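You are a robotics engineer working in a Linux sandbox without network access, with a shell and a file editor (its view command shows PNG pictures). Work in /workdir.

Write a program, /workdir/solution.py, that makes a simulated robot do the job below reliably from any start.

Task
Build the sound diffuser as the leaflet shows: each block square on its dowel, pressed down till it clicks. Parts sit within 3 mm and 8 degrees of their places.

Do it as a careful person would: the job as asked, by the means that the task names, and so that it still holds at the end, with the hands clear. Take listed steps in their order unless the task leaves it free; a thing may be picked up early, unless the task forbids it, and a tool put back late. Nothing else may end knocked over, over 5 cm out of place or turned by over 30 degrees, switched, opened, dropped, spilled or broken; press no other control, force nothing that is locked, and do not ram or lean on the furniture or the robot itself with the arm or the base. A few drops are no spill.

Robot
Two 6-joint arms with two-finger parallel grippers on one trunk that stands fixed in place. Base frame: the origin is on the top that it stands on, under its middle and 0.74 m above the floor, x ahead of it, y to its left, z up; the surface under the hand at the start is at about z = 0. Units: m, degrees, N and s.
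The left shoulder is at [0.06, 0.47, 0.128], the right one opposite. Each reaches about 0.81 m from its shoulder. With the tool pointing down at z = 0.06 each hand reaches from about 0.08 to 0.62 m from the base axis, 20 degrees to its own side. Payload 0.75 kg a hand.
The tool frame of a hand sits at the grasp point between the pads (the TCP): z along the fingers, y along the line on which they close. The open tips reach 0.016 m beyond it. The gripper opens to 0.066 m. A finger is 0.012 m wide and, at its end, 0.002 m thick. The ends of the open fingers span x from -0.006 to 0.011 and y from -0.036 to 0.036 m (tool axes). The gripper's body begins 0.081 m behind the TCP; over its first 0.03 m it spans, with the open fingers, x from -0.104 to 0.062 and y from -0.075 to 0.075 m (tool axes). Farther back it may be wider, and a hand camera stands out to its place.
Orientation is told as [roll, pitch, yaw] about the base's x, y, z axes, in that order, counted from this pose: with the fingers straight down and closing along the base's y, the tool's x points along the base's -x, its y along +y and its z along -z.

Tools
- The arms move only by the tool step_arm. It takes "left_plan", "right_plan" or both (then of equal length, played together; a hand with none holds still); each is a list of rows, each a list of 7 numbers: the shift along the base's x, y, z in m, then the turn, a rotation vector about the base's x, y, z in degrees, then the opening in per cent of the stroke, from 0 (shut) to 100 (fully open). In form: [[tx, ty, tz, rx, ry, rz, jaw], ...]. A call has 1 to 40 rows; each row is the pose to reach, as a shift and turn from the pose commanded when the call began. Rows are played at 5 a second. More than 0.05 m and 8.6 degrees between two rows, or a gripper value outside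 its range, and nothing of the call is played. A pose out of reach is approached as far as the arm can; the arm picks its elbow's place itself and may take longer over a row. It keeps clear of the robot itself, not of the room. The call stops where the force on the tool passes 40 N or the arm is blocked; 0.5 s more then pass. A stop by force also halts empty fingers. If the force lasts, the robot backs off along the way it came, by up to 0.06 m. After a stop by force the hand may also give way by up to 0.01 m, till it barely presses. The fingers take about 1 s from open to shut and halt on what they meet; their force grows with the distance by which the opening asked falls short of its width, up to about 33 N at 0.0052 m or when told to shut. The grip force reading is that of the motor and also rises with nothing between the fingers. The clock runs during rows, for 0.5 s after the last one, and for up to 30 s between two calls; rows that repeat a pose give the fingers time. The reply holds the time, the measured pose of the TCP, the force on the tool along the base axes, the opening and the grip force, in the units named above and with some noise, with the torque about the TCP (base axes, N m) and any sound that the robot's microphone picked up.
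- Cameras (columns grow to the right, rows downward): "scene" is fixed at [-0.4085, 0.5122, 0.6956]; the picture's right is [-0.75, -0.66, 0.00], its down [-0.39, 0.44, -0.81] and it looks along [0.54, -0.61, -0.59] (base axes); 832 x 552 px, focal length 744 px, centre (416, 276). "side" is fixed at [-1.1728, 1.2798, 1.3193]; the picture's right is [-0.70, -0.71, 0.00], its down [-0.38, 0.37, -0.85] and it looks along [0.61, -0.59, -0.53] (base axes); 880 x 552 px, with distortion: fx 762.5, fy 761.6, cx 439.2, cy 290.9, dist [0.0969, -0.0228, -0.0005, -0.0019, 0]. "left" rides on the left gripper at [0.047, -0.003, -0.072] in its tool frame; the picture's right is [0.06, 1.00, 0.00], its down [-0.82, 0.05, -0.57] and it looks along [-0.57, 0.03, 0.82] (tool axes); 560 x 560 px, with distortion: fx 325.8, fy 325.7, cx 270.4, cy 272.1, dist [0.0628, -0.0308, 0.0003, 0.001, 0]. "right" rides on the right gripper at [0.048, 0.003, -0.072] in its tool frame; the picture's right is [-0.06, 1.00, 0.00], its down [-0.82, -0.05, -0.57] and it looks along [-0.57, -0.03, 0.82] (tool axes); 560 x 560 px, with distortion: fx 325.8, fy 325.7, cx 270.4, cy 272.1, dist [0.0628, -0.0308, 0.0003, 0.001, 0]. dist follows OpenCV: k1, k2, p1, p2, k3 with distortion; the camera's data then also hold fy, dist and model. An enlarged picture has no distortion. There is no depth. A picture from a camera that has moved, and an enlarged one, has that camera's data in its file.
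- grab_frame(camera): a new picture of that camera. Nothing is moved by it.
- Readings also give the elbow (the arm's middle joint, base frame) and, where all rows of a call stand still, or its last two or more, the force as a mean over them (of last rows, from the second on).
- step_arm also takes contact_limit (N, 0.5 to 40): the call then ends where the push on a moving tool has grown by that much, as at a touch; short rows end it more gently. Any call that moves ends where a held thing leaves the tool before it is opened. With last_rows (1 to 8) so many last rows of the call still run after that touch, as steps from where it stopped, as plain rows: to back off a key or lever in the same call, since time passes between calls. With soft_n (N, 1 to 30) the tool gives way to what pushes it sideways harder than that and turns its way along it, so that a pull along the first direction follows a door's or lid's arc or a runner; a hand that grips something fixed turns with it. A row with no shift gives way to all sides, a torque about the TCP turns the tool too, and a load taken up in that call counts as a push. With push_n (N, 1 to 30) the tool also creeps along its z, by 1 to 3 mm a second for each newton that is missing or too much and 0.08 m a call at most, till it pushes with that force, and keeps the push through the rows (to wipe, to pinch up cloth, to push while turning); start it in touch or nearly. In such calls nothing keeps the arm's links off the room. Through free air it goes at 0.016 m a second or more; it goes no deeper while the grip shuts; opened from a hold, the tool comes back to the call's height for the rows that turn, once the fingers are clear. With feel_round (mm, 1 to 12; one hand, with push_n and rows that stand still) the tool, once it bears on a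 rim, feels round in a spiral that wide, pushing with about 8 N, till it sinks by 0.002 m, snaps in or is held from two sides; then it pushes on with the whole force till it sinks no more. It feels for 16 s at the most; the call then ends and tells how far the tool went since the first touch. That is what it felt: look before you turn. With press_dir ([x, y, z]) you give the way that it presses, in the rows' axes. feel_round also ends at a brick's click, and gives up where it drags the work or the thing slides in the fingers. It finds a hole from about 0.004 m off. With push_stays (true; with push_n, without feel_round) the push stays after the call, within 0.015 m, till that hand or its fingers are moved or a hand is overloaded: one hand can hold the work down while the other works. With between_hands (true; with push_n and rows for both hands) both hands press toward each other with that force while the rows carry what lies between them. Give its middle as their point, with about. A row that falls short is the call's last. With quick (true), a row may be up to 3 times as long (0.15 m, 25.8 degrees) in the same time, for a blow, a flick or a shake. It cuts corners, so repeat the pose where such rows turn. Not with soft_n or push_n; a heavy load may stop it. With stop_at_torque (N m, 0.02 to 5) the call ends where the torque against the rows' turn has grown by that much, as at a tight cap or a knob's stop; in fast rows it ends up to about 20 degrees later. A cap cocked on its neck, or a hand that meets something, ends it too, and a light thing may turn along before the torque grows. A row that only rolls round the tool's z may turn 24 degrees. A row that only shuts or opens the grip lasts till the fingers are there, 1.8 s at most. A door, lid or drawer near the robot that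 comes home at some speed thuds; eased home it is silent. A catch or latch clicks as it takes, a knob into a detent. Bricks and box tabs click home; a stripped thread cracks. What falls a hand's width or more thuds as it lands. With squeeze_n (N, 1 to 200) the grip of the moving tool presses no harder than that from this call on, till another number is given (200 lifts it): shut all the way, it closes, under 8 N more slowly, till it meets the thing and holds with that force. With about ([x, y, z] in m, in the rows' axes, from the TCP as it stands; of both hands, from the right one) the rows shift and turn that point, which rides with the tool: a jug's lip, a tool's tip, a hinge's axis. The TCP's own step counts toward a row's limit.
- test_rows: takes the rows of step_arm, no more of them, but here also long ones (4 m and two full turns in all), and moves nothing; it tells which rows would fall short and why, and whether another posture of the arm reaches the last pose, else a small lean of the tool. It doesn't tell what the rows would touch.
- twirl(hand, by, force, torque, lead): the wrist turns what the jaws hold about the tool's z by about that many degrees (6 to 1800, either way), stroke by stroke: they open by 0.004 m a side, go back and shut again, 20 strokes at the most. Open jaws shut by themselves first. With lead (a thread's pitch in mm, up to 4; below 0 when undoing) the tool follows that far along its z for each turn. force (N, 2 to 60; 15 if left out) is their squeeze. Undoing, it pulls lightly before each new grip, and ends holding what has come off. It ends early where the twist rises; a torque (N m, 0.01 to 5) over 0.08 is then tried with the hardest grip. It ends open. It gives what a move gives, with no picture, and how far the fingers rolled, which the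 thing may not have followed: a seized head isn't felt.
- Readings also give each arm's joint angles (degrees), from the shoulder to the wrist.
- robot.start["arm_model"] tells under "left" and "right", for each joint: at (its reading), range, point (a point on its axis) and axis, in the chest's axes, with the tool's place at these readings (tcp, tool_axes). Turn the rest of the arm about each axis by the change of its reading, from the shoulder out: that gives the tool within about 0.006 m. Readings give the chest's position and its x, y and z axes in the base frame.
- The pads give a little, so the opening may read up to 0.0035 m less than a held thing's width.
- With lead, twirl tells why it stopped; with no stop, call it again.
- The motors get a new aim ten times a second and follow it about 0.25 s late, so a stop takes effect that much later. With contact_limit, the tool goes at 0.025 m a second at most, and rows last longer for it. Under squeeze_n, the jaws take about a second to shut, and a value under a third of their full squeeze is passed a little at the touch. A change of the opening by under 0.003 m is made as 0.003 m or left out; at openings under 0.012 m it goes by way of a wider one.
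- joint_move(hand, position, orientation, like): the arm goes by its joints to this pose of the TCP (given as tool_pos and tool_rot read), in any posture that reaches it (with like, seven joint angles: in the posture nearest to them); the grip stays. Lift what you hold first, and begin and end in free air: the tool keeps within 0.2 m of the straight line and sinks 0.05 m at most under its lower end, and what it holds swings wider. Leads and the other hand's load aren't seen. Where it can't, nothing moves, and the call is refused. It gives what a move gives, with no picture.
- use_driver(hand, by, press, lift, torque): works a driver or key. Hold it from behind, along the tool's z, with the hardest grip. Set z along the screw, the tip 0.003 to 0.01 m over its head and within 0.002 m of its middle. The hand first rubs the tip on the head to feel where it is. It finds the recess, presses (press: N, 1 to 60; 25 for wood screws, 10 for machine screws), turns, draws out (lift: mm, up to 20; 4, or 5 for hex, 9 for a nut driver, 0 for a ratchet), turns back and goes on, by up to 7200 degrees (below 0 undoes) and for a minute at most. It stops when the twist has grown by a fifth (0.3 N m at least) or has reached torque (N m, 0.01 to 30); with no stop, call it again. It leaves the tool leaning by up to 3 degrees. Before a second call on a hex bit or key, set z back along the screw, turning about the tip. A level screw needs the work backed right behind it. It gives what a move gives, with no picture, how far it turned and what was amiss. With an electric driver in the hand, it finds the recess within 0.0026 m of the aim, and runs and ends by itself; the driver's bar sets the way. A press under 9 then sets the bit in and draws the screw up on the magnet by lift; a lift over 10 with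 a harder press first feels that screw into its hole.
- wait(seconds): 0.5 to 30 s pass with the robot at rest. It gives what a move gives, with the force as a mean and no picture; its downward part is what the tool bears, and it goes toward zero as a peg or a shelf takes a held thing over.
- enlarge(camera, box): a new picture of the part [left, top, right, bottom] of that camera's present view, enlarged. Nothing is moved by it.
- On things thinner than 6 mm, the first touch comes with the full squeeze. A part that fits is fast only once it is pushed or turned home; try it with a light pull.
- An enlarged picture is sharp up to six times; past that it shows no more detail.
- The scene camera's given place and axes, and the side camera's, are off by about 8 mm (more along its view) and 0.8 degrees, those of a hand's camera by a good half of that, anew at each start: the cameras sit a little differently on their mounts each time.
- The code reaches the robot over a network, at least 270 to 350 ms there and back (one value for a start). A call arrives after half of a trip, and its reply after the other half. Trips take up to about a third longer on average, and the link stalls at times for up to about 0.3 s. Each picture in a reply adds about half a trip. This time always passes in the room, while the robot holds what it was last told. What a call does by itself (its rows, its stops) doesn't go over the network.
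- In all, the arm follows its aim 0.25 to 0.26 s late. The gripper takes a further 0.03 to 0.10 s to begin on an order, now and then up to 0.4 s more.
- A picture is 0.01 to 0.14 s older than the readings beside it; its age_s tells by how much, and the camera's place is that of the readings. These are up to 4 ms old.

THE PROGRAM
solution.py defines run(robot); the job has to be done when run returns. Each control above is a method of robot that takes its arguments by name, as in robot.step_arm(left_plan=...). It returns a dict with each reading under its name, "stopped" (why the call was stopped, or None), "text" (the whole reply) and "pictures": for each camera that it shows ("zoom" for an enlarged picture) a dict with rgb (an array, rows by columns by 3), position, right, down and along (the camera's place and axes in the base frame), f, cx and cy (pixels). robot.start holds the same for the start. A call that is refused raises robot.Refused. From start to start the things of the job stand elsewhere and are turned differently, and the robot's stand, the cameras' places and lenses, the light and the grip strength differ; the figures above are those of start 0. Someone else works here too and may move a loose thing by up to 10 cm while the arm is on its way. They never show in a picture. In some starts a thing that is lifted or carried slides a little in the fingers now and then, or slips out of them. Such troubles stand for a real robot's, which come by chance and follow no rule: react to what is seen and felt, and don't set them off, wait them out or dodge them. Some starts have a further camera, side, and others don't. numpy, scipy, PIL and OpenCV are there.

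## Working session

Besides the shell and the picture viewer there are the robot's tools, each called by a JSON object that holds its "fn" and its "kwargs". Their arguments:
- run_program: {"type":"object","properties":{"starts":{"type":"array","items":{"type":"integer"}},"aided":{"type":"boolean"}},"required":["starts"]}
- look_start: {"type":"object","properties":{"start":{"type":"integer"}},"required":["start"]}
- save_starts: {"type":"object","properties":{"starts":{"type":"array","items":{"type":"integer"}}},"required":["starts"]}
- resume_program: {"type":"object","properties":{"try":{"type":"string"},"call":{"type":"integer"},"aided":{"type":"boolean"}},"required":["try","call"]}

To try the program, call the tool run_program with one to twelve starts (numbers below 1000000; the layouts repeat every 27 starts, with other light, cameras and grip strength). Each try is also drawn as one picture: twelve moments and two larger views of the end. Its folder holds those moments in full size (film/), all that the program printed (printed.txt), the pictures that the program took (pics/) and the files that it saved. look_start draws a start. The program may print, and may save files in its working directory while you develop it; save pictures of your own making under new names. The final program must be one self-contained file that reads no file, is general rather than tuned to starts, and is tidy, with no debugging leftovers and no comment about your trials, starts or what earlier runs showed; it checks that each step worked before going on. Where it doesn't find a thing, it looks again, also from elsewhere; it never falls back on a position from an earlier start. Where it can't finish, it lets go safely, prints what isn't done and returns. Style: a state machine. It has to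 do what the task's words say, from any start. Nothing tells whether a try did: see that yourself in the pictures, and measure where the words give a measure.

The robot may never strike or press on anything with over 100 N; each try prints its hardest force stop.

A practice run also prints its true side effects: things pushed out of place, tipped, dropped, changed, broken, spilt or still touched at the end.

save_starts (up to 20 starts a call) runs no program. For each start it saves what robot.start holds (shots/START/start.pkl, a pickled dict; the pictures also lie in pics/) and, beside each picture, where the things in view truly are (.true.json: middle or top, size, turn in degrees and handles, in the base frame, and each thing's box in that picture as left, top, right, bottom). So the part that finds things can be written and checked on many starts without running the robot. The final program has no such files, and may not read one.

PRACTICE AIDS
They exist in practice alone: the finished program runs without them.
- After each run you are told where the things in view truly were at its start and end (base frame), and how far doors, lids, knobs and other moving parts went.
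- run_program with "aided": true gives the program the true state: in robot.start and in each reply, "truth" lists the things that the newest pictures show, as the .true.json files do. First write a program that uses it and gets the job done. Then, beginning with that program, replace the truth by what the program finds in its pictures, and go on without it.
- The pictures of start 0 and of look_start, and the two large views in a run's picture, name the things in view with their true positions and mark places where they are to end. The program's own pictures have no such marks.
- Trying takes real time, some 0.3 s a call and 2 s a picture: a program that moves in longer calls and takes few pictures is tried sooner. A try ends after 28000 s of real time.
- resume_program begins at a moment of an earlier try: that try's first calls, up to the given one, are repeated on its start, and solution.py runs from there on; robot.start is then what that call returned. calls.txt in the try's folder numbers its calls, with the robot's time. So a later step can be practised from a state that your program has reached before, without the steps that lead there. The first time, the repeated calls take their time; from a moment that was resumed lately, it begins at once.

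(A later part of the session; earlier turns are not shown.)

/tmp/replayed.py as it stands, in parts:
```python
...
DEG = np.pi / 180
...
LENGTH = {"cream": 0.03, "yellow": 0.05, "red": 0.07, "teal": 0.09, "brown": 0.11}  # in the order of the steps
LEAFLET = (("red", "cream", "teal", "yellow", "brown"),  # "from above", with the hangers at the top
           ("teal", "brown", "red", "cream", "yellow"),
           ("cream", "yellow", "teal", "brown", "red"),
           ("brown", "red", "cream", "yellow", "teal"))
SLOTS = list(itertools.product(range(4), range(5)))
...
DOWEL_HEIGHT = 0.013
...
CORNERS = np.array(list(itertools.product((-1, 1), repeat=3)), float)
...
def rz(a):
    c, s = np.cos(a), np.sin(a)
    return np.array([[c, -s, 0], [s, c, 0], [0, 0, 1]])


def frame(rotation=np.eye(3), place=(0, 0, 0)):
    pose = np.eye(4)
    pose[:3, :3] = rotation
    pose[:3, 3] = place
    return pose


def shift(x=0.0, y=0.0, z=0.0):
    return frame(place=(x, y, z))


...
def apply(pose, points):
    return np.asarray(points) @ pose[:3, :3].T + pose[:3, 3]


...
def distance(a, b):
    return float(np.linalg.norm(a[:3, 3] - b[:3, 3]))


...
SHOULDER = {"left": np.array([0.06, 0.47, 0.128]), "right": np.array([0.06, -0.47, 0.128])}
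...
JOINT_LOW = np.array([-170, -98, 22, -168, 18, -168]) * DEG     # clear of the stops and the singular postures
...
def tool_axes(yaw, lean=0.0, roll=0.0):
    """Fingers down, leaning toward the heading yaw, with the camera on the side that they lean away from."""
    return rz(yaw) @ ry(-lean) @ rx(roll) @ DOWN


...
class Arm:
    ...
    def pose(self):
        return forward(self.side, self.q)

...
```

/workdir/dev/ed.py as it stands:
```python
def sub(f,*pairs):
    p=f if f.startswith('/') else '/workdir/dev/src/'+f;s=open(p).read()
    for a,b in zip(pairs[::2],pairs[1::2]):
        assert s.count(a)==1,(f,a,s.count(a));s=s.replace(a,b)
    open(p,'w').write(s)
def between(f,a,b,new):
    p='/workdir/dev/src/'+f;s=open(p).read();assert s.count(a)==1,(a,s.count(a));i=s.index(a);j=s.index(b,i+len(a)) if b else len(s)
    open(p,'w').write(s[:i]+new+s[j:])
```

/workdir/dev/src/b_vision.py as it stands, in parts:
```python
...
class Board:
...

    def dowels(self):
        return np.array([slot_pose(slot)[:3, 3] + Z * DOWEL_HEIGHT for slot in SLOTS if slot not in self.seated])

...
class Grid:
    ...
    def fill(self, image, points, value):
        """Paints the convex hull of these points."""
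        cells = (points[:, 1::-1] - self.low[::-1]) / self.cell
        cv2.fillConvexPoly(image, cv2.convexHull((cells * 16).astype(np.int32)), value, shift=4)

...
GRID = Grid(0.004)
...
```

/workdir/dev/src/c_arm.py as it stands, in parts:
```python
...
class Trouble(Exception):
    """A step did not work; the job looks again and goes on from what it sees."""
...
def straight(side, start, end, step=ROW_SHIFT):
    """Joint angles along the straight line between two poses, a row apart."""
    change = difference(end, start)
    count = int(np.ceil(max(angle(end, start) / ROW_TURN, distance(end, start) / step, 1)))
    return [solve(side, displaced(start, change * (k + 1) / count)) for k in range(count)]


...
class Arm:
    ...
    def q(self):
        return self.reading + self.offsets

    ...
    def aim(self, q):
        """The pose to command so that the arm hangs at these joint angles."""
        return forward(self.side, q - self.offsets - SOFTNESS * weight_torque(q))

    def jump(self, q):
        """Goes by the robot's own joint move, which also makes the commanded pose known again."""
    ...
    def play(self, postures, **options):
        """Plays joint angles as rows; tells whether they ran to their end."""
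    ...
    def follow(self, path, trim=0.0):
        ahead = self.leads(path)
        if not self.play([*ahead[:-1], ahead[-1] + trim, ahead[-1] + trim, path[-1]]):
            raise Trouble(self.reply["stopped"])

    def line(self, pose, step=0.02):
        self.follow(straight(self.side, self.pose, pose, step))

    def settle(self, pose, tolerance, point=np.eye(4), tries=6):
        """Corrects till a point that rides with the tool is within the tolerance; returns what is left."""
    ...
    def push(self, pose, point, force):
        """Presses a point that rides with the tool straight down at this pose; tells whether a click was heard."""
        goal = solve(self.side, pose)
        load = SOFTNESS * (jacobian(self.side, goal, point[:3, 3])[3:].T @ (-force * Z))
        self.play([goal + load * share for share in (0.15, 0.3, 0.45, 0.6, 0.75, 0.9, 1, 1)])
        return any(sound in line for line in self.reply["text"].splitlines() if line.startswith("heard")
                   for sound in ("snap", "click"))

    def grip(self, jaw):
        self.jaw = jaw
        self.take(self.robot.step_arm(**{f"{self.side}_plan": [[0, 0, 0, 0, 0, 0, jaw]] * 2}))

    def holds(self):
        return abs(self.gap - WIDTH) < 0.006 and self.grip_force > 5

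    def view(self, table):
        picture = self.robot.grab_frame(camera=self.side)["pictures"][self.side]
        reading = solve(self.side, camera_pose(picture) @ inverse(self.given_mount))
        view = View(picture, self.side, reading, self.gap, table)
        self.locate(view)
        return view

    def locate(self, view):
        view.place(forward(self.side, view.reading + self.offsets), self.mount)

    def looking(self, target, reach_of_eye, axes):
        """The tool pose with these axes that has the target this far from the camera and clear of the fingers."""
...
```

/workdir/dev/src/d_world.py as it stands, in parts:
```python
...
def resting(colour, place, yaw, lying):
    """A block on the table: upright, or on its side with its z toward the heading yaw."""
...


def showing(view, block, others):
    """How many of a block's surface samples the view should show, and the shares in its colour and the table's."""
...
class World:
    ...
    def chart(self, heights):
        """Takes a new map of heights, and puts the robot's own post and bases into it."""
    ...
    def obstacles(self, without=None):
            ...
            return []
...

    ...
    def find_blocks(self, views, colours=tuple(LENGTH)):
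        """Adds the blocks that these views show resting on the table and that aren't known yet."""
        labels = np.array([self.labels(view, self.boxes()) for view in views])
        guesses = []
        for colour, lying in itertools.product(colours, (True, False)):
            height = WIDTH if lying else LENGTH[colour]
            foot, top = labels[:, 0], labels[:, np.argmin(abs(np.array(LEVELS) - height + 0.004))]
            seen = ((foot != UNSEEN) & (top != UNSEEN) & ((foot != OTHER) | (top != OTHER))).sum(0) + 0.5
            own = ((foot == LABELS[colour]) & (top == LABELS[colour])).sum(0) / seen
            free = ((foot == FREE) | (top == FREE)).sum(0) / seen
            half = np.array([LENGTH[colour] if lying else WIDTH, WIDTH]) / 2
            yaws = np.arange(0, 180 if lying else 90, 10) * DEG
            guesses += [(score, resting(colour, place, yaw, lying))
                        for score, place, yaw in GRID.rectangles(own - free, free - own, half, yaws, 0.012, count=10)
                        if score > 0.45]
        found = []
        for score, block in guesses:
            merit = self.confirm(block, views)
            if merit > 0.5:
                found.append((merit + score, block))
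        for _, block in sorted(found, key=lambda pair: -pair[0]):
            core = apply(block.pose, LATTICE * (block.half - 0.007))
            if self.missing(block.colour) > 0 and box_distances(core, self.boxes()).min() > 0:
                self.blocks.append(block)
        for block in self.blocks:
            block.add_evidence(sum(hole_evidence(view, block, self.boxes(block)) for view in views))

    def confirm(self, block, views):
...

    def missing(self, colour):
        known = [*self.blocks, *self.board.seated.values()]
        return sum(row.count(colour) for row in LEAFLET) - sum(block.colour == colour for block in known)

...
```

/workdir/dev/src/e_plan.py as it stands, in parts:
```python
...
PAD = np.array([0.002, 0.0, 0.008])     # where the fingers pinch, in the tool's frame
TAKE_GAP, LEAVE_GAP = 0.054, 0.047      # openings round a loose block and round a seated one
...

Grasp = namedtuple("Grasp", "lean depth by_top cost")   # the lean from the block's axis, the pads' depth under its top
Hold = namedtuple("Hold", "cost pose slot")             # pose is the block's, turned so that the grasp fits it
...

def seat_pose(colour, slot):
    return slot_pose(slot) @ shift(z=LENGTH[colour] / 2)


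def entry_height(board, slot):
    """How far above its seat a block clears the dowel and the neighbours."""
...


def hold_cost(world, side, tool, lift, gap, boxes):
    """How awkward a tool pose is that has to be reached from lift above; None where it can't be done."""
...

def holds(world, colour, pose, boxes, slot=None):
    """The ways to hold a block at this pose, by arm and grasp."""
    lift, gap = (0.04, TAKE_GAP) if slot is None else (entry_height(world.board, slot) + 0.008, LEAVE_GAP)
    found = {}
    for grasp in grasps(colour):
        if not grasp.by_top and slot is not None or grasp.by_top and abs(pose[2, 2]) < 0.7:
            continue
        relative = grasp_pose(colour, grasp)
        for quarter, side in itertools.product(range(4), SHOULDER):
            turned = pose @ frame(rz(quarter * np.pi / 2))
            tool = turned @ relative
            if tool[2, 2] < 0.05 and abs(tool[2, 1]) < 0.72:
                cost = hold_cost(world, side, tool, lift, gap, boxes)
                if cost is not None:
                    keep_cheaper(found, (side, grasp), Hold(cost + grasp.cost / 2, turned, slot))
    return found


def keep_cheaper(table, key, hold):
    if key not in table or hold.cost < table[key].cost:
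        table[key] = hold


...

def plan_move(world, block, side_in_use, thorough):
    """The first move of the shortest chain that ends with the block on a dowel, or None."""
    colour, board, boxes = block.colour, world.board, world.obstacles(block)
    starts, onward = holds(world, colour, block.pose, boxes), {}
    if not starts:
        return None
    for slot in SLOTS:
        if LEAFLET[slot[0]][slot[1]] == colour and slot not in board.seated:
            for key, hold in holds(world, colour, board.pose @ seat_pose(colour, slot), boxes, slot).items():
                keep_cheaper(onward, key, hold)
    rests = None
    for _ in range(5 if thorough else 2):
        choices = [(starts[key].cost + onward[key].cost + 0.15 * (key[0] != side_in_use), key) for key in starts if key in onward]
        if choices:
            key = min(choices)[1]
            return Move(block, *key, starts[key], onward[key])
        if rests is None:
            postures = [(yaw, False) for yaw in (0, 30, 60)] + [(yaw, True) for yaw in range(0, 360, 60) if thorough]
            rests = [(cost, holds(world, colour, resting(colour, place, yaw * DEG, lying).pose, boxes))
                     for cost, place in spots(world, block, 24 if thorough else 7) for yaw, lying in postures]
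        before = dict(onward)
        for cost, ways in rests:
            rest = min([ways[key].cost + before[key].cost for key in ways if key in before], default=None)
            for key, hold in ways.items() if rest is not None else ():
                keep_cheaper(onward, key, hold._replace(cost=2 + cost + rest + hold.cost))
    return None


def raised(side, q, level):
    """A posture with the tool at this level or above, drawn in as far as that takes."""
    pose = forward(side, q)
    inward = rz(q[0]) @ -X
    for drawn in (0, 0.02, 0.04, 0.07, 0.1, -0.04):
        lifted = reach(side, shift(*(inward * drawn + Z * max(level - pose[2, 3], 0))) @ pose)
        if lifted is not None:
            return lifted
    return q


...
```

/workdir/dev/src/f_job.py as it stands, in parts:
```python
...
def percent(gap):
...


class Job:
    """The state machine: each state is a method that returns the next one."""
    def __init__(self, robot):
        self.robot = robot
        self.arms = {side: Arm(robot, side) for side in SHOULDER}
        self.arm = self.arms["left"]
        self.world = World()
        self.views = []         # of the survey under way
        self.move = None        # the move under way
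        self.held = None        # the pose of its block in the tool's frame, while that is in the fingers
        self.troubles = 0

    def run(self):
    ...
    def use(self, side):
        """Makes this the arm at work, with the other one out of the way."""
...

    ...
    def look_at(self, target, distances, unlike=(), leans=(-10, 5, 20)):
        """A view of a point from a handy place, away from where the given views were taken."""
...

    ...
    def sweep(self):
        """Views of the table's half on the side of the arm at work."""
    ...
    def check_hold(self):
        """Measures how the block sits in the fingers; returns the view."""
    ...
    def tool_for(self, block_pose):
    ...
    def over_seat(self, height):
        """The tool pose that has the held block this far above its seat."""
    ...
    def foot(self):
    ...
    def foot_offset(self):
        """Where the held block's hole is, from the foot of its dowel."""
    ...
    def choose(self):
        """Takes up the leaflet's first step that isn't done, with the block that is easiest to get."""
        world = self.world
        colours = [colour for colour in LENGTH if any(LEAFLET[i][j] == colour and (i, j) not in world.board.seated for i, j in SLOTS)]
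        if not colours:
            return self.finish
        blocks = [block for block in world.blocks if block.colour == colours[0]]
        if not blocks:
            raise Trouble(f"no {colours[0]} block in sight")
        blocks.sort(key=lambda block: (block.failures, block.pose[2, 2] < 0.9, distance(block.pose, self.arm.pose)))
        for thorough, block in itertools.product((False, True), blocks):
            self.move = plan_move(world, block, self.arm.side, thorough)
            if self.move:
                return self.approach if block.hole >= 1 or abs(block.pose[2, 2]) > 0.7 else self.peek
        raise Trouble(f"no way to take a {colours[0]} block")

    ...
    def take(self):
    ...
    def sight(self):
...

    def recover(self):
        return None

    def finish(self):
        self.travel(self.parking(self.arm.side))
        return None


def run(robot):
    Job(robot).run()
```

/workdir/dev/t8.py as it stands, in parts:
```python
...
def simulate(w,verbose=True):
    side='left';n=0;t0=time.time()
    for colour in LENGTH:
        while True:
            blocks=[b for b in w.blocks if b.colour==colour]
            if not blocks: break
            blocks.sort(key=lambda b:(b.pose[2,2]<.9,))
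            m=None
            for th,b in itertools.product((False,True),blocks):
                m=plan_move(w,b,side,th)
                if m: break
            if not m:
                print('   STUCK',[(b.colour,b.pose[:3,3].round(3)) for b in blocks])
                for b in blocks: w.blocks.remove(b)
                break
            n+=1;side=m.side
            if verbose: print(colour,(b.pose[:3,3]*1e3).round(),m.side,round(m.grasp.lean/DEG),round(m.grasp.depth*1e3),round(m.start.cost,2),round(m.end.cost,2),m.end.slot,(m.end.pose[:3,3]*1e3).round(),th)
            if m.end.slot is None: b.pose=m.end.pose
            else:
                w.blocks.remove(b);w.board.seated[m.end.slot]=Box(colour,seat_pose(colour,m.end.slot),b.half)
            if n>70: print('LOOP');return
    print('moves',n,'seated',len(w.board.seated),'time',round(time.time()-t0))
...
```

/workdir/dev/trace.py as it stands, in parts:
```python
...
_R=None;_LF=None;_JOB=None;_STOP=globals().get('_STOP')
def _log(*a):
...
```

```bash
cd /workdir/dev; python3 - <<'EOF'
from ed import *
between('e_plan.py','Grasp = namedtuple','def seat_pose','''Grasp = namedtuple("Grasp", "lean roll depth by_top cost")  # the lean from the block's axis, the pads' depth under its top
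Hold = namedtuple("Hold", "cost pose slot")                 # pose is the block's, turned so that the grasp fits it
Move = namedtuple("Move", "block side grasp start end")


def usual_grasps(colour):
    """By the top, shallow enough to clear the neighbours on the board; or by the body, to turn a block over."""
    by_top = [Grasp(lean * DEG, 0, sink - 0.008 * np.cos(lean * DEG) - 0.009 * np.sin(lean * DEG), True, cost + abs(lean - 18) / 80)
              for lean in (10, 18, 26, 33, 40) for sink, cost in ((0.023, 0.0), (0.017, 0.15))]
    by_body = [Grasp(sign * lean * DEG, 0, LENGTH[colour] * (0.38 if lean < 90 else 0.5), False, abs(lean - 48) / 150)
               for lean in (40, 48, 56, 66, 78, 90, 132) for sign in (-1, 1)]
    return list(itertools.product(SHOULDER, by_top + by_body))


def awkward_grasps(colour):
    """To get a block out of a tight place: near its ends, and with the hand tipped sideways."""
    length = LENGTH[colour]
    grasps = [Grasp(sign * lean * DEG, roll * DEG, depth, False, 0.5 + abs(roll) / 8)
              for lean in (0, 15, 30, 45, 60, 75, 90, 105, 120, 135) for sign in (-1, 1) for roll in (0, -9, 9, -18, 18)
              for depth in (0.012, length / 2, length - 0.012) if depth * np.cos(lean * DEG) < 0.05]
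    return list(itertools.product(SHOULDER, grasps))


def grasp_pose(colour, grasp):
    """The tool in the block's frame."""
    axes = tool_axes(0, grasp.lean, grasp.roll)
    return frame(axes, Z * (LENGTH[colour] / 2 - grasp.depth) - axes @ PAD)


''')
between('e_plan.py','def holds(','def keep_cheaper','''def holds(world, colour, pose, grasps, boxes, slot=None):
    """The ways to hold a block at this pose, by (arm, grasp)."""
    lift, gap = (0.04, TAKE_GAP) if slot is None else (entry_height(world.board, slot) + 0.008, LEAVE_GAP)
    quarters, found = [pose @ frame(rz(k * np.pi / 2)) for k in range(4)], {}
    for side, grasp in grasps:
        if grasp.by_top and abs(pose[2, 2]) < 0.7 or not grasp.by_top and slot is not None:
            continue
        relative = grasp_pose(colour, grasp)
        for turned in quarters:
            tool = turned @ relative
            if tool[2, 2] < 0.05 and abs(tool[2, 1]) < 0.72:
                cost = hold_cost(world, side, tool, lift, gap, boxes)
                if cost is not None:
                    keep_cheaper(found, (side, grasp), Hold(cost + grasp.cost / 2, turned, slot))
    return found


''')
between('e_plan.py','def plan_move','def raised','''def plan_move(world, block, side_in_use, thorough):
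    """The first move of the shortest chain that ends with the block on a dowel, or None."""
    colour, board, boxes = block.colour, world.board, world.obstacles(block)
    grasps, onward, rests = usual_grasps(colour), {}, None
    starts = holds(world, colour, block.pose, grasps, boxes)
    if thorough:
        awkward = holds(world, colour, block.pose, awkward_grasps(colour), boxes)
        starts.update(sorted(awkward.items(), key=lambda item: item[1].cost)[:4])
        grasps += [key for key in starts if key not in grasps]
    if not starts:
        return None
    for slot in board.open_slots(colour):
        for key, hold in holds(world, colour, board.pose @ seat_pose(colour, slot), grasps, boxes, slot).items():
            keep_cheaper(onward, key, hold)
    for _ in range(5 if thorough else 2):
        choices = [(starts[key].cost + onward[key].cost + 0.15 * (key[0] != side_in_use), key) for key in starts if key in onward]
        if choices:
            key = min(choices)[1]
            return Move(block, *key, starts[key], onward[key])
        if rests is None:
            postures = [(yaw, False) for yaw in (0, 30, 60)] + [(yaw, True) for yaw in range(0, 360, 60) if thorough]
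            rests = [(cost, holds(world, colour, resting(colour, place, yaw * DEG, lying).pose, grasps, boxes))
                     for cost, place in spots(world, block, 20 if thorough else 7) for yaw, lying in postures]
        before = dict(onward)
        for cost, ways in rests:
            rest = min([ways[key].cost + before[key].cost for key in ways if key in before], default=None)
            for key, hold in ways.items() if rest is not None else ():
                keep_cheaper(onward, key, hold._replace(cost=2 + cost + rest + hold.cost))
    return None


''')
sub('b_vision.py','''    def dowels(self):''','''    def open_slots(self, colour):
        return [slot for slot in SLOTS if LEAFLET[slot[0]][slot[1]] == colour and slot not in self.seated]

    def dowels(self):''')
sub('f_job.py','''[colour for colour in LENGTH if any(LEAFLET[i][j] == colour and (i, j) not in world.board.seated for i, j in SLOTS)]''','[colour for colour in LENGTH if world.board.open_slots(colour)]')
EOF
sed -i 's/round(m.grasp.lean\/DEG),/round(m.grasp.lean\/DEG),round(m.grasp.roll\/DEG),/' t8.py
python3 t8.py 015_start7 | grep -A3 'yellow .596\|moves'; python3 t8.py 015_start14 | grep 'True\|moves'; ./build.sh trace.py
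```

```text
moves 37 seated 19 time 41
yellow [406. 234.  18.] left -90 0 25 0.22 5.15 None [400. 248.  19.] True
yellow [  21. -139.   18.] right 90 0 25 0.17 5.53 None [  80. -144.   19.] True
red [ 477. -194.   19.] right -120 0 58 0.43 5.73 None [ 224. -132.   19.] True
red [333. 347.  18.] left -90 0 35 0.17 5.27 None [384. 296.  19.] True
brown [296. 231.  19.] left 90 0 12 0.27 2.75 None [304. 232.  55.] True
moves 40 seated 20 time 55
1475 ../solution.py
```

{"fn": "run_program", "kwargs": {"starts": [0,7,14]}}

```text
start 0: the program ran to its end; ended at 278 s after 130 calls; force stops 0; side effects: df cream3 is still touched; picture: runs/016_start0/film.png
truly, at the start (base frame, m): dowel board middle [0.336, 0.01, 0.02], turned -90.0 degrees; cream block middle [0.392, 0.184, 0.015], turned 127.0 degrees; cream block middle [0.4, -0.17, 0.015], turned -36.0 degrees; cream block middle [0.121, 0.105, 0.015], turned -60.0 degrees; cream block middle [0.046, -0.321, 0.015], turned -71.0 degrees; yellow block middle [0.451, -0.455, 0.019], turned -12.0 degrees; yellow block middle [0.121, 0.025, 0.019], turned 114.0 degrees; yellow block middle [0.289, -0.156, 0.019], turned -35.0 degrees; yellow block middle [0.217, 0.187, 0.019], turned 126.0 degrees; red block middle [0.123, -0.111, 0.019], turned -164.0 degrees; red block middle [0.498, -0.364, 0.019], turned -50.0 degrees; red block middle [0.356, -0.516, 0.019], turned -156.0 degrees; red block middle [0.221, 0.279, 0.019], turned -41.0 degrees; teal block middle [0.484, -0.003, 0.019], turned -93.0 degrees; teal block middle [0.348, 0.27, 0.019], turned -142.0 degrees; teal block middle [0.258, -0.365, 0.019], turned 51.0 degrees
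truly, at the end (base frame, m): dowel board middle [0.335, 0.011, 0.02], turned -90.0 degrees; cream block middle [0.256, 0.011, 0.042], turned 90.0 degrees; cream block middle [0.297, 0.091, 0.042], turned 0.0 degrees; cream block middle [0.336, -0.029, 0.043], turned -90.0 degrees; cream block middle [0.046, -0.321, 0.015], turned -71.0 degrees; yellow block middle [0.451, -0.455, 0.019], turned -12.0 degrees; yellow block middle [0.121, 0.025, 0.019], turned 114.0 degrees; yellow block middle [0.289, -0.156, 0.019], turned -35.0 degrees; yellow block middle [0.217, 0.187, 0.019], turned 126.0 degrees; red block middle [0.123, -0.111, 0.019], turned -164.0 degrees; red block middle [0.498, -0.364, 0.019], turned -50.0 degrees; red block middle [0.356, -0.516, 0.019], turned -156.0 degrees; red block middle [0.221, 0.279, 0.019], turned -41.0 degrees; teal block middle [0.484, -0.003, 0.019], turned -93.0 degrees; teal block middle [0.348, 0.27, 0.019], turned -142.0 degrees; teal block middle [0.258, -0.365, 0.019], turned 51.0 degrees
[130] press: no click
seated 2 cpu 18

start 7: the program ran to its end; ended at 175 s after 73 calls; force stops 0; side effects: none; picture: runs/016_start7/film.png
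truly, at the start (base frame, m): dowel board middle [0.377, 0.038, 0.02], turned -94.0 degrees; cream block middle [0.164, 0.169, 0.015], turned -92.0 degrees; cream block middle [0.234, -0.343, 0.015], turned -63.0 degrees; cream block middle [0.259, 0.291, 0.015], turned 82.0 degrees; cream block middle [0.285, -0.163, 0.015], turned -106.0 degrees; yellow block middle [0.348, -0.197, 0.019], turned -93.0 degrees; yellow block middle [0.159, 0.288, 0.019], turned 37.0 degrees; yellow block middle [0.206, 0.085, 0.019], turned 122.0 degrees; yellow block middle [0.594, 0.381, 0.019], turned 45.0 degrees; red block middle [0.078, 0.088, 0.019], turned -86.0 degrees; red block middle [0.433, -0.425, 0.019], turned -113.0 degrees; red block middle [0.098, -0.083, 0.019], turned -177.0 degrees; red block middle [0.342, 0.227, 0.019], turned -5.0 degrees; teal block middle [0.423, -0.216, 0.019], turned -107.0 degrees; teal block middle [0.375, 0.331, 0.019], turned -153.0 degrees; teal block middle [0.56, -0.174, 0.019], turned 155.0 degrees
truly, at the end (base frame, m): dowel board middle [0.377, 0.038, 0.02], turned -94.0 degrees; cream block middle [0.164, 0.169, 0.015], turned -92.0 degrees; cream block middle [0.234, -0.343, 0.015], turned -63.0 degrees; cream block middle [0.333, -0.127, 0.015], turned -108.0 degrees; yellow block middle [0.348, -0.197, 0.019], turned -93.0 degrees; yellow block middle [0.159, 0.288, 0.019], turned 37.0 degrees; yellow block middle [0.206, 0.085, 0.019], turned 122.0 degrees; yellow block middle [0.594, 0.381, 0.019], turned 45.0 degrees; red block middle [0.078, 0.088, 0.019], turned -86.0 degrees; red block middle [0.433, -0.425, 0.019], turned -113.0 degrees; red block middle [0.098, -0.083, 0.019], turned -177.0 degrees;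 red block middle [0.342, 0.227, 0.019], turned -5.0 degrees; teal block middle [0.423, -0.216, 0.019], turned -107.0 degrees; teal block middle [0.375, 0.331, 0.019], turned -153.0 degrees; teal block middle [0.56, -0.174, 0.019], turned 155.0 degrees; teal block middle [0.218, -0.11, 0.019], turned -92.0 degrees
[73] line_up: stopped in row 4 (right hand): the held thing left the tool; the commanded pose is now the measured o
seated 0 cpu 16

start 14: the program ran to its end; ended at 346 s after 164 calls; force stops 0; side effects: df cream2 is still touched; picture: runs/016_start14/film.png
truly, at the start (base frame, m): dowel board middle [0.313, 0.057, 0.02], turned 1.0 degrees; cream block middle [0.428, 0.319, 0.015], turned 174.0 degrees; cream block middle [0.081, 0.041, 0.015], turned 180.0 degrees; cream block middle [0.096, 0.266, 0.015], turned -20.0 degrees; cream block middle [0.148, 0.05, 0.015], turned 152.0 degrees; yellow block middle [0.021, -0.139, 0.019], turned 59.0 degrees; yellow block middle [0.401, 0.231, 0.019], turned -103.0 degrees; yellow block middle [0.071, -0.308, 0.019], turned 77.0 degrees; yellow block middle [0.2, 0.258, 0.019], turned 158.0 degrees; red block middle [0.202, -0.117, 0.019], turned 119.0 degrees; red block middle [0.474, -0.196, 0.019], turned -51.0 degrees; red block middle [0.329, -0.292, 0.019], turned 92.0 degrees; red block middle [0.328, 0.346, 0.019], turned 134.0 degrees; teal block middle [0.449, -0.401, 0.019], turned -178.0 degrees; teal block middle [0.083, 0.141, 0.019], turned 156.0 degrees; teal block middle [0.34, -0.182, 0.019], turned 18.0 degrees
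truly, at the end (base frame, m): dowel board middle [0.313, 0.057, 0.02], turned 1.0 degrees; cream block middle [0.428, 0.319, 0.015], turned 174.0 degrees; cream block middle [0.234, 0.017, 0.053], turned 91.0 degrees; cream block middle [0.096, 0.266, 0.015], turned -20.0 degrees; cream block middle [0.272, 0.097, 0.042], turned -179.0 degrees; yellow block middle [0.021, -0.139, 0.019], turned 59.0 degrees; yellow block middle [0.401, 0.231, 0.019], turned -103.0 degrees; yellow block middle [0.071, -0.308, 0.019], turned 77.0 degrees; yellow block middle [0.2, 0.258, 0.019], turned 158.0 degrees; red block middle [0.202, -0.117, 0.019], turned 119.0 degrees; red block middle [0.474, -0.196, 0.019], turned -51.0 degrees; red block middle [0.329, -0.292, 0.019], turned 92.0 degrees; red block middle [0.328, 0.346, 0.019], turned 134.0 degrees; teal block middle [0.449, -0.401, 0.019], turned -178.0 degrees; teal block middle [0.083, 0.141, 0.019], turned 156.0 degrees; teal block middle [0.34, -0.182, 0.019], turned 18.0 degrees
[164] insert: the dowel doesn't go into the hole
seated 1 cpu 18
```

```bash
cd /workdir; for r in 0 7 14; do echo "== $r"; tail -n +24 runs/016_start$r/trace.txt | cut -c1-190; done
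```

```text
== 0
[64 157] MOVE cream [ 399 -173   15] z[-0.  0.  1.] yaw54 h4.5 right lean18 d7 0.1 0.14 (2, 0) [297.3  88.6  42. ] cpu16
[66 167]  seen fits2 sup0.98 n43 [ 0.1 -0.1  0.   0.2  0.9 -0. ] 5.0
[69 173]    settle 1 1.28
[72 176]  hold fits1 sup0.92 n67 [-0.   0.4  0.3 -0.1  0.1 -1.2]
[74 180]  hold fits29 sup0.93 n67 [ 0.   0.6 -0.1  1.7  0.1  5.2]
[74 180]  board fits1 sup0.72 n38 [ 0.  -0.1  0.   1.4 -0.2  1.1]
[74 180]    foot [-1.1 -5.2 18.5]
[76 183]  hold fits1 sup0.83 n60 [-0.1 -0.1  0.1 -0.   0.   0.1]
[76 183]  board fits1 sup0.70 n39 [-0.   0.1  0.  -0.1  0.1  0. ]
[77 184]    settle 1 0.45
[78 187]    foot [-1.2 -1.   5.7]
[79 189]    push 24 False [0.8, 3.2, 13.0] [-0.9  0.9  1.4]
[80 191]    < step_arm ['heard: snap'] None
[80 191]    push 32 True [2.0, 4.5, 17.8] [-1.3  1.3  0.5]
[83 196] MOVE cream [393 184  15] z[-0. -0.  1.] yaw37 h5.4 left lean18 d7 0.1 0.15 (3, 2) [258.3   8.6  43.1] cpu17
[86 204]  seen fits2 sup1.00 n42 [-0.3 -0.1  0.1  0.2 -2.1  0.5] 5.0
[88 209]    settle 0 0.89
[91 212]  hold fits1 sup0.97 n66 [ 0.2 -0.5  0.2 -1.5  1.  -0.5]
[93 216]  hold fits1 sup0.93 n65 [ 0.1  1.5 -0.4 -0.1 -0.  -0.2]
[93 216]  board fits1 sup0.82 n45 [-0.1 -0.   0.1 -0.7 -0.6 -0.4]
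[93 216]    foot [ 0.4 -1.6 25.1]
[95 218]  hold fits1 sup0.94 n65 [ 0.  -0.   0.2 -0.  -0.   0.1]
[95 218]  board fits1 sup0.80 n51 [ 0.   0.  -0.   0.3 -0.1  0.1]
[98 223]    settle 3 0.41
[99 225]    foot [ 0.9 -0.   7.2]
[100 228]    push 24 False [0.9, -1.5, 12.6] [ 0.3 -0.9  1.3]
[101 230]    push 32 False [0.4, -2.7, 16.6] [ 0.3 -0.9  1.1]
[102 232]    < step_arm ['heard: snap'] None
[102 232]    push 40 True [1.3, -1.3, 18.6] [ 0.2 -1.3  0.3]
[105 237] MOVE cream [121 103  15] z[0. 0. 1.] yaw29 h3.6 left lean18 d7 0.12 0.15 (1, 3) [337.8 -32.2  42.8] cpu17
[107 240]  seen fits2 sup1.00 n42 [-0.4 -0.   0.1  1.  -0.2 -0.1] 3.4
[110 246]    settle 1 0.63
[113 249]  hold fits1 sup0.99 n71 [-0.1 -0.1  0.  -1.3  1.1 -0.7]
[115 253]  hold fits1 sup0.90 n63 [0.1 2.1 0.7 0.5 0.  2. ]
[115 253]  board fits1 sup0.58 n52 [ 0.2  0.  -0.2 -0.3  0.7  0.3]
[115 253]    foot [-2.1  3.3 23.8]
[117 256]  hold fits1 sup0.88 n61 [-0.1  0.1  0.1 -0.   0.   0. ]
[117 256]  board fits1 sup0.72 n60 [ 0.2  0.1 -0.1 -0.3  0.5  0.7]
[119 259]    settle 2 0.58
[120 261]    foot [2.3 1.3 9.1]
[120 261]    foot [2.3 1.3 9.1]
[122 262]  hold fits1 sup0.91 n64 [ 0. -0. -0.  0.  0. -0.]
[122 262]  board fits1 sup0.68 n58 [ 0.2 -0.1  0.1 -0.3  0.7 -0. ]
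[126 269]    settle 4 2.11
[127 271]    foot [2. 1. 6.]
[128 273]    push 24 False [1.2, -2.5, 10.6] [ 0.9 -1.8  1. ]
[129 276]    push 32 False [1.4, -1.2, 15.6] [ 0.9 -1.7  0.9]
[130 278]    push 40 False [1.7, -3.7, 20.5] [ 0.9 -1.8  0.8]
[130 278] !! press: no click
== 7
[65 154] MOVE cream [ 280 -167   15] z[-0. -0.  1.] yaw73 h3.7 right lean18 d7 0.12 0.14 (3, 2) [295.   39.8  42. ] cpu16
[67 164]  seen fits2 sup1.00 n44 [ 0.  -0.1  0.2  0.4  0.6  0.3] 5.0
[69 168]    settle 0 0.78
[72 172]  hold fits1 sup0.94 n66 [ 0.1 -0.1  0.  -1.4 -0.5 -0.7]
[73 174]    < step_arm [] stopped in row 4 (right hand): the held thing left the tool; the commanded pose is now the measured one
[73 174] !! line_up: stopped in row 4 (right hand): the held thing left the tool; the commanded pose is now the measured one
== 14
[64 177] MOVE cream [151  51  16] z[0. 0. 1.] yaw62 h8.0 right lean18 d7 0.14 0.14 (0, 1) [275.8  98.2  42. ] cpu16
[66 188]  seen fits2 sup0.92 n36 [ 0.2 -0.3  0.2  1.5  0.2 -0.7] 4.8
[68 193]    settle 0 0.66
[71 196]  hold fits1 sup0.97 n63 [ 0.2  0.5  0.2  0.6  0.8 -0.5]
[73 200]  hold fits1 sup0.82 n53 [ 0.  -0.3  0.2  0.1  0.   0.1]
[73 200]  board fits1 sup0.87 n54 [-0.   0.   0.1  0.7  0.2  0.9]
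[73 200]    foot [ 0.8 -2.6 22.8]
[75 202]  hold fits1 sup0.89 n58 [ 0.2  0.2 -0.1  0.1 -0.  -0.2]
[75 202]  board fits1 sup0.79 n48 [ 0.  -0.   0.   0.2 -0.   0.2]
[79 209]    settle 4 1.29
[80 211]    foot [ 1.7  1.1 11.7]
[80 211]    foot [ 1.7  1.1 11.7]
[82 212]  hold fits1 sup0.92 n60 [-0.1  0.2 -0.   0.  -0.   0. ]
[82 212]  board fits1 sup0.87 n53 [-0.1  0.   0.  -0.  -0.2 -0.2]
[82 212]    settle 0 0.46
[83 215]    foot [-0.1  1.3 11.2]
[83 215]    foot [-0.1  1.3 11.2]
[85 217]  hold fits1 sup0.86 n55 [-0.2  1.7  0.2  0.2  0.  -0.4]
[85 217]  board fits1 sup0.72 n44 [-0.1  0.1 -0.   0.   0.2 -0.1]
[86 219]    settle 1 0.57
[87 221]    foot [-0.3  0.4 11.2]
[87 221]    foot [-0.3  0.4 11.2]
[89 223]  hold fits1 sup0.95 n63 [-0.1  0.8  0.   0.1  0.  -0.2]
[89 223]  board fits1 sup0.80 n49 [ 0.2 -0.1 -0.1 -0.1 -0.2  0.2]
[93 229]    settle 4 1.33
[94 232]    foot [ 1.9  1.3 12. ]
[94 232]    foot [ 1.9  1.3 12. ]
[96 233]  hold fits1 sup0.94 n62 [-0.   0.5 -0.   0.   0.  -0. ]
[96 233]  board fits1 sup0.76 n47 [-0.1  0.1  0.   0.1 -0.3 -0.2]
[100 240]    settle 4 1.57
[101 242]    foot [-1.  -0.2  5.2]
[102 245]    push 24 False [0.1, 1.2, 13.8] [-1.1 -0.2  1.5]
[103 247]    push 32 False [1.7, 2.2, 17.9] [-1.2 -0.1  1.3]
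[104 250]    < step_arm ['heard: snap'] None
[104 250]    push 40 True [-0.5, 0.1, 20.7] [-1.  -0.3  0.5]
[107 255] MOVE cream [83 44 14] z[ 0. -0.  1.] yaw1 h2.9 right lean26 d6 0.24 0.21 (2, 0) [237.4  17.7  42.9] cpu17
[109 259]  seen fits2 sup0.98 n42 [ 0.   0.2 -0.9  2.4 -1.3  1.2] 4.6
[112 266]    settle 1 1.04
[115 269]  hold fits1 sup0.97 n62 [ 0.1  0.4  0.5  0.3  0.9 -0.4]
[117 275]  hold fits1 sup0.70 n45 [-0.3 -0.7 -0.7 -0.1  0.2 -0.7]
[117 275]  board fits1 sup0.61 n33 [ 0.6  0.   0.1 -0.   0.4 -0.1]
[117 275]    foot [ 1.7  0.1 26.2]
[119 277]  hold fits1 sup0.91 n58 [ 0.4  0.7  0.5  0.1 -0.2  0.7]
[119 277]  board fits1 sup0.73 n45 [-0.3  0.  -0.1 -0.1  0.   0.3]
[123 284]    settle 4 1.02
[124 286]    foot [ 1.4  2.3 12. ]
[124 286]    foot [ 1.4  2.3 12. ]
[126 288]  hold fits1 sup0.88 n57 [ 0.3  1.3 -0.1  0.1 -0.1 -0.2]
[126 288]  board fits1 sup0.70 n45 [-0.  -0.1 -0.   0.1 -0.4 -0.1]
[129 293]    settle 3 0.68
[130 295]    foot [ 0.1  1.2 11.4]
[130 295]    foot [ 0.1  1.2 11.4]
[132 296]  hold fits1 sup0.88 n57 [-0.5  1.5 -0.1  0.2  0.1 -0.5]
[132 296]  board fits1 sup0.75 n46 [ 0.1 -0.   0.  -0.  -0.1  0.4]
[136 303]    settle 4 0.17
[137 305]    foot [ 0.1  2.  11.4]
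[137 305]    foot [ 0.1  2.  11.4]
[139 307]  hold fits1 sup0.91 n59 [ 0.1  2.2  0.2  0.1 -0.1 -0.1]
[139 307]  board fits1 sup0.79 n49 [ 0.   0.1 -0.  -0.   0.1 -0.5]
[141 310]    settle 2 0.21
[142 313]    foot [-0.6  1.2 11. ]
[142 313]    foot [-0.6  1.2 11. ]
[144 314]  hold fits1 sup0.91 n59 [-0.5  0.9 -0.   0.1  0.2 -0.9]
[144 314]  board fits1 sup0.73 n41 [ 0.1  0.1  0.   0.1  0.2 -0.1]
[145 316]    settle 1 0.58
[146 319]    foot [-0.4  1.3 12.2]
[146 319]    foot [-0.4  1.3 12.2]
[148 320]  hold fits1 sup0.86 n57 [-0.1  1.5 -0.2  0.2  0.1 -0.4]
[148 320]  board fits1 sup0.71 n40 [-0.   0.1 -0.   0.1 -0.   0.3]
[151 325]    settle 3 0.57
[152 328]    foot [ 1.1  2.4 12.7]
[152 328]    foot [ 1.1  2.4 12.7]
[154 329]  hold fits1 sup0.89 n59 [ 0.4  0.6  0.  -0.  -0.2  0.6]
[154 329]  board fits1 sup0.77 n44 [-0.   0.   0.  -0.3  0.  -0.2]
[158 336]    settle 4 1.4
[159 338]    foot [-1.4  0.5 11.7]
[159 338]    foot [-1.4  0.5 11.7]
[161 340]  hold fits1 sup0.88 n58 [ 0.5  0.3  0.2 -0.1 -0.2  0.2]
[161 340]  board fits1 sup0.76 n42 [-0.  -0.1 -0.  -0.  -0.2  0.2]
[163 343]    settle 2 0.6
[164 345]    foot [-0.3  0.6 10.9]
[164 345] !! insert: the dowel doesn't go into the hole
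```

```bash
cd /workdir/dev; python3 - <<'EOF'
from ed import *
sub('e_plan.py','for sink, cost in ((0.023, 0.0), (0.017, 0.15))]','for sink, cost in ((0.036, 0.0), (0.023, 0.15), (0.017, 0.7))]')
sub('c_arm.py','''        self.play([goal + load * share for share in (0.15, 0.3, 0.45, 0.6, 0.75, 0.9, 1, 1)])
        return any(sound in line for line in self.reply["text"].splitlines() if line.startswith("heard")
                   for sound in ("snap", "click"))
''','''        self.play([goal + load * share for share in (0.15, 0.3, 0.45, 0.6, 0.75, 0.9, 1, 1)])
        return self.clicked()

    def feel(self, force):
        """Feels round for the hole and presses down; tells whether a click was heard."""
        self.take(self.robot.step_arm(**{f"{self.side}_plan": [[0, 0, 0, 0, 0, 0, self.jaw]] * 2},
                                      push_n=force, feel_round=4, press_dir=[0, 0, -1]))
        self.command = self.aim(self.q)
        return self.clicked()

    def clicked(self):
        return any(sound in line for line in self.reply["text"].splitlines() if line.startswith("heard")
                   for sound in ("snap", "click"))

    def rise(self, height):
        """Goes straight up, as far as the arm reaches, and makes the commanded pose known again."""
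        path = straight(self.side, self.pose, shift(z=height) @ self.pose, 0.012)
        path = list(itertools.takewhile(lambda q: q[2] > JOINT_LOW[2] - 6 * DEG and q[4] > 4 * DEG, path))
        if path:
            self.follow(path)
        self.jump(self.q)
''')
sub('d_world.py','''                self.blocks.append(block)
''','''                self.blocks.append(block)
                GRID.fill(self.heights, apply(block.pose, CORNERS * (block.half + 0.012)), 0)
        self.chart(self.heights)
''','''    def missing(self, colour):''','''    def forget(self, views):
        """Drops the loose blocks that these views show to be gone; returns them."""
        gone = []
        for block in self.blocks:
            shares = [showing(view, block, self.boxes(block)) for view in views if distance(view.pose, block.pose) < 0.45]
            tables = [table for count, _, table in shares if count >= 9]
            if tables and np.median(tables) > 0.4:
                gone.append(block)
        self.blocks = [block for block in self.blocks if block not in gone]
        return gone

    def missing(self, colour):''')
between('f_job.py','    def recover(self):','    def finish','''    def recover(self):
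        """Gets the hand clear after a trouble."""
        arm = self.arm
        self.place = arm.pose[:3, 3] * [1, 1, 0]
        if self.move:
            self.move.block.failures += 1
        if self.held is not None and not arm.holds():
            self.world.blocks.remove(self.move.block)
            self.held = None
        if self.held is None:
            arm.grip(max(arm.jaw, percent(LEAVE_GAP)))
        arm.rise(max(0.17 - arm.pose[2, 3], 0.04))
        return self.search if self.held is None else self.put_back

    def put_back(self):
        """Rests the held block on the table, on whichever face is easiest."""
        arm, world, (block, _, grasp, start, _) = self.arm, self.world, self.move
        boxes, ends = world.obstacles(block), []
        for cost, place in [(0, start.pose[:3, 3]), *spots(world, block, 8)]:
            for yaw, lying in itertools.product(np.arange(0, 360, 30) * DEG, (False, True)):
                for quarter in range(4 if lying else 1):
                    pose = resting(block.colour, place, yaw, lying).pose @ frame(rz(quarter * np.pi / 2))
                    awkward = hold_cost(world, arm.side, self.tool_for(pose), 0.04, TAKE_GAP, boxes)
                    if awkward is not None:
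                        ends.append(Hold(cost + awkward + lying, pose, None))
        if not ends:
            raise Trouble(f"no room to put the {block.colour} block down")
        self.move = self.move._replace(end=min(ends, key=lambda end: end.cost))
        return self.set_down

    def search(self):
        """Looks round the place of the trouble, and then all over the table, till every block is accounted for."""
        world, self.views, self.move = self.world, [], None
        for _ in range(3):
            view = self.look_at(self.place, (0.28, 0.33), self.views)
            self.views += [view] if view else []
        for side in (None, *sorted(self.arms, key=lambda side: side != self.arm.side)):
            if side:
                self.use(side)
                self.sweep()
            world.forget(self.views)
            world.find_blocks(self.views)
            if not any(world.missing(colour) for colour in LENGTH):
                break
        return self.choose

''')
sub('f_job.py','''        self.troubles = 0
''','''        self.place = None       # where the last trouble came up
        self.troubles = 0
''')
EOF
cat > e4.py <<'EOF'


MAX_TROUBLES=12
_rng=np.random.default_rng(1)
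def _insert(self):
    arm, height = self.arm, entry_height(self.world.board, self.move.end.slot)
    for attempt in range(4):
        if self.foot_offset()[2] > height - 0.002 > DOWEL_HEIGHT:
            arm.line(self.over_seat(height + 0.005), 0.005)
            arm.settle(self.over_seat(height + 0.005), 0.0009, self.foot(), 4)
            arm.line(self.over_seat(max(height - 0.008, DOWEL_HEIGHT + 0.004)), 0.004)
            if self.foot_offset()[2] > height - 0.002:
                arm.line(self.over_seat(height + 0.006), 0.005)
                self.sight()
                continue
        arm.line(self.over_seat(DOWEL_HEIGHT + 0.003), 0.008)
        self.sight()
        arm.settle(self.over_seat(DOWEL_HEIGHT + 0.003), 0.0012, self.foot(), 2)
        arm.line(self.over_seat(0.011), 0.003)
        self.foot_offset();t=_R.t
        c=arm.feel(24)
        _log('FEEL',c,_R.t-t,arm.reply[arm.side+'_wrist_force'],[l for l in arm.reply['text'].split('\n') if not l.startswith(('left','right','chest','time','heard'))])
        z=self.foot_offset()[2]
        self.check_hold()
        if c: return self.release
        if self.foot_offset()[2]<.007: return self.press
        arm.rise(.006)
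    raise Trouble("the dowel doesn't go into the hole")
_insert.__name__='insert';Job.insert=_insert
def _press(self):
    for force in (40,52,64):
        if self.arm.push(self.over_seat(0), self.foot(), force): return self.release
    return self.release
Job.press=_press
_oc=Job.choose
def _choose(self):
    if _R.t>900: return None
    self.arm.jump(self.arm.q)
    return _oc(self)
_choose.__name__='choose';Job.choose=_choose
EOF
./build.sh e4.py trace.py
```

```text
1590 ../solution.py
```

{"fn": "run_program", "kwargs": {"starts": [1,7,14]}}

```text
start 1: the program ran to its end; ended at 920 s after 398 calls; force stops 0; side effects: none; picture: runs/017_start1/film.png
truly, at the start (base frame, m): dowel board middle [0.237, 0.036, 0.02], turned 91.0 degrees; cream block middle [0.315, 0.222, 0.015], turned -83.0 degrees; cream block middle [0.149, -0.176, 0.015], turned -39.0 degrees; cream block middle [0.178, 0.229, 0.015], turned 150.0 degrees; cream block middle [0.397, -0.081, 0.015], turned 31.0 degrees; yellow block middle [0.476, -0.358, 0.019], turned -8.0 degrees; yellow block middle [0.097, 0.26, 0.019], turned 153.0 degrees; yellow block middle [0.494, -0.08, 0.019], turned 177.0 degrees; yellow block middle [0.488, 0.177, 0.019], turned 0.0 degrees; red block middle [0.393, -0.199, 0.019], turned -106.0 degrees; red block middle [0.137, -0.252, 0.019], turned 179.0 degrees; red block middle [0.236, -0.37, 0.019], turned -85.0 degrees; red block middle [0.495, 0.354, 0.019], turned -144.0 degrees; teal block middle [0.478, 0.083, 0.019], turned -86.0 degrees; teal block middle [0.403, 0.257, 0.019], turned -159.0 degrees; teal block middle [0.449, -0.49, 0.019], turned -162.0 degrees
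truly, at the end (base frame, m): dowel board middle [0.237, 0.035, 0.02], turned 91.0 degrees; cream block middle [0.277, -0.044, 0.042], turned -179.0 degrees; cream block middle [0.316, 0.036, 0.042], turned -179.0 degrees; cream block middle [0.196, -0.005, 0.042], turned 91.0 degrees; cream block middle [0.235, 0.075, 0.042], turned 90.0 degrees; yellow block middle [0.315, 0.076, 0.052], turned 2.0 degrees; yellow block middle [0.097, 0.26, 0.019], turned 153.0 degrees; yellow block middle [0.195, 0.075, 0.052], turned -179.0 degrees; yellow block middle [0.488, 0.177, 0.019], turned 0.0 degrees; red block middle [0.393, -0.199, 0.019], turned -106.0 degrees; red block middle [0.137, -0.252, 0.019], turned 179.0 degrees; red block middle [0.236, -0.37, 0.019], turned -85.0 degrees; red block middle [0.495, 0.354, 0.019], turned -144.0 degrees; teal block middle [0.478, 0.083, 0.019], turned -86.0 degrees; teal block middle [0.403, 0.257, 0.019], turned -159.0 degrees; teal block middle [0.449, -0.49, 0.019], turned -162.0 degrees
[71] take: missed the cream block
[171] insert: the dowel doesn't go into the hole
[193] insert: the board isn't where it was
[291] take: something is in the fingers' way
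[355] take: something is in the fingers' way
[372] take: something is in the fingers' way
[389] take: something is in the fingers' way
seated 6 cpu 53

start 7: the program ran to its end; ended at 843 s after 411 calls; force stops 0; side effects: none; picture: runs/017_start7/film.png
truly, at the start (base frame, m): dowel board middle [0.377, 0.038, 0.02], turned -94.0 degrees; cream block middle [0.164, 0.169, 0.015], turned -92.0 degrees; cream block middle [0.234, -0.343, 0.015], turned -63.0 degrees; cream block middle [0.259, 0.291, 0.015], turned 82.0 degrees; cream block middle [0.285, -0.163, 0.015], turned -106.0 degrees; yellow block middle [0.348, -0.197, 0.019], turned -93.0 degrees; yellow block middle [0.159, 0.288, 0.019], turned 37.0 degrees; yellow block middle [0.206, 0.085, 0.019], turned 122.0 degrees; yellow block middle [0.594, 0.381, 0.019], turned 45.0 degrees; red block middle [0.078, 0.088, 0.019], turned -86.0 degrees; red block middle [0.433, -0.425, 0.019], turned -113.0 degrees; red block middle [0.098, -0.083, 0.019], turned -177.0 degrees; red block middle [0.342, 0.227, 0.019], turned -5.0 degrees; teal block middle [0.423, -0.216, 0.019], turned -107.0 degrees; teal block middle [0.375, 0.331, 0.019], turned -153.0 degrees; teal block middle [0.56, -0.174, 0.019], turned 155.0 degrees
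truly, at the end (base frame, m): dowel board middle [0.375, 0.036, 0.02], turned -93.0 degrees; cream block middle [0.34, 0.118, 0.042], turned -93.0 degrees; cream block middle [0.373, -0.004, 0.042], turned -3.0 degrees; cream block middle [0.418, 0.073, 0.042], turned 87.0 degrees; cream block middle [0.296, 0.04, 0.042], turned -93.0 degrees; yellow block middle [0.371, -0.044, 0.052], turned 177.0 degrees; yellow block middle [0.338, 0.078, 0.052], turned -94.0 degrees; yellow block middle [0.293, 0.0, 0.052], turned 86.0 degrees; yellow block middle [0.594, 0.381, 0.019], turned 45.0 degrees; red block middle [0.078, 0.088, 0.019], turned -86.0 degrees; red block middle [0.433, -0.425, 0.019], turned -113.0 degrees; red block middle [0.098, -0.083, 0.019], turned -177.0 degrees; red block middle [0.342, 0.227, 0.019], turned -5.0 degrees; teal block middle [0.423, -0.216, 0.019], turned -107.0 degrees; teal block middle [0.375, 0.331, 0.019], turned -153.0 degrees; teal block middle [0.56, -0.174, 0.019], turned 155.0 degrees
[105] insert: the board isn't where it was
[311] choose: no way to take a yellow block
[321] choose: no way to take a yellow block
[331] choose: no way to take a yellow block
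[341] choose: no way to take a yellow block
[351] choose: no way to take a yellow block
[361] choose: no way to take a yellow block
[371] choose: no way to take a yellow block
[381] choose: no way to take a yellow block
[391] choose: no way to take a yellow block
[401] choose: no way to take a yellow block
[411] choose: no way to take a yellow block
seated 7 cpu 50

start 14: the program ran to its end; ended at 702 s after 316 calls; force stops 0; side effects: df cream2 is still touched; picture: runs/017_start14/film.png
truly, at the start (base frame, m): dowel board middle [0.313, 0.057, 0.02], turned 1.0 degrees; cream block middle [0.428, 0.319, 0.015], turned 174.0 degrees; cream block middle [0.081, 0.041, 0.015], turned 180.0 degrees; cream block middle [0.096, 0.266, 0.015], turned -20.0 degrees; cream block middle [0.148, 0.05, 0.015], turned 152.0 degrees; yellow block middle [0.021, -0.139, 0.019], turned 59.0 degrees; yellow block middle [0.401, 0.231, 0.019], turned -103.0 degrees; yellow block middle [0.071, -0.308, 0.019], turned 77.0 degrees; yellow block middle [0.2, 0.258, 0.019], turned 158.0 degrees; red block middle [0.202, -0.117, 0.019], turned 119.0 degrees; red block middle [0.474, -0.196, 0.019], turned -51.0 degrees; red block middle [0.329, -0.292, 0.019], turned 92.0 degrees; red block middle [0.328, 0.346, 0.019], turned 134.0 degrees; teal block middle [0.449, -0.401, 0.019], turned -178.0 degrees; teal block middle [0.083, 0.141, 0.019], turned 156.0 degrees; teal block middle [0.34, -0.182, 0.019], turned 18.0 degrees
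truly, at the end (base frame, m): dowel board middle [0.313, 0.057, 0.02], turned 1.0 degrees; cream block middle [0.43, 0.32, 0.015], turned 150.0 degrees; cream block middle [0.231, 0.021, 0.066], turned -89.0 degrees; cream block middle [0.09, 0.268, 0.015], turned -149.0 degrees; cream block middle [0.272, 0.098, 0.042], turned 91.0 degrees; yellow block middle [0.021, -0.139, 0.019], turned 59.0 degrees; yellow block middle [0.401, 0.231, 0.019], turned -103.0 degrees; yellow block middle [0.071, -0.308, 0.019], turned 77.0 degrees; yellow block middle [0.2, 0.258, 0.019], turned 158.0 degrees; red block middle [0.202, -0.117, 0.019], turned 119.0 degrees; red block middle [0.474, -0.196, 0.019], turned -51.0 degrees; red block middle [0.329, -0.292, 0.019], turned 92.0 degrees; red block middle [0.328, 0.346, 0.019], turned 134.0 degrees; teal block middle [0.449, -0.401, 0.019], turned -178.0 degrees; teal block middle [0.083, 0.141, 0.019], turned 156.0 degrees; teal block middle [0.34, -0.182, 0.019], turned 18.0 degrees
[111] insert: the board isn't where it was
[130] line_up: the board isn't where it was
[149] line_up: the board isn't where it was
[167] line_up: the board isn't where it was
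[187] insert: the board isn't where it was
[205] line_up: the board isn't where it was
[223] line_up: the board isn't where it was
[241] line_up: the board isn't where it was
[260] line_up: the board isn't where it was
[279] line_up: the board isn't where it was
[297] line_up: the board isn't where it was
[316] line_up: the board isn't where it was
seated 1 cpu 27
```

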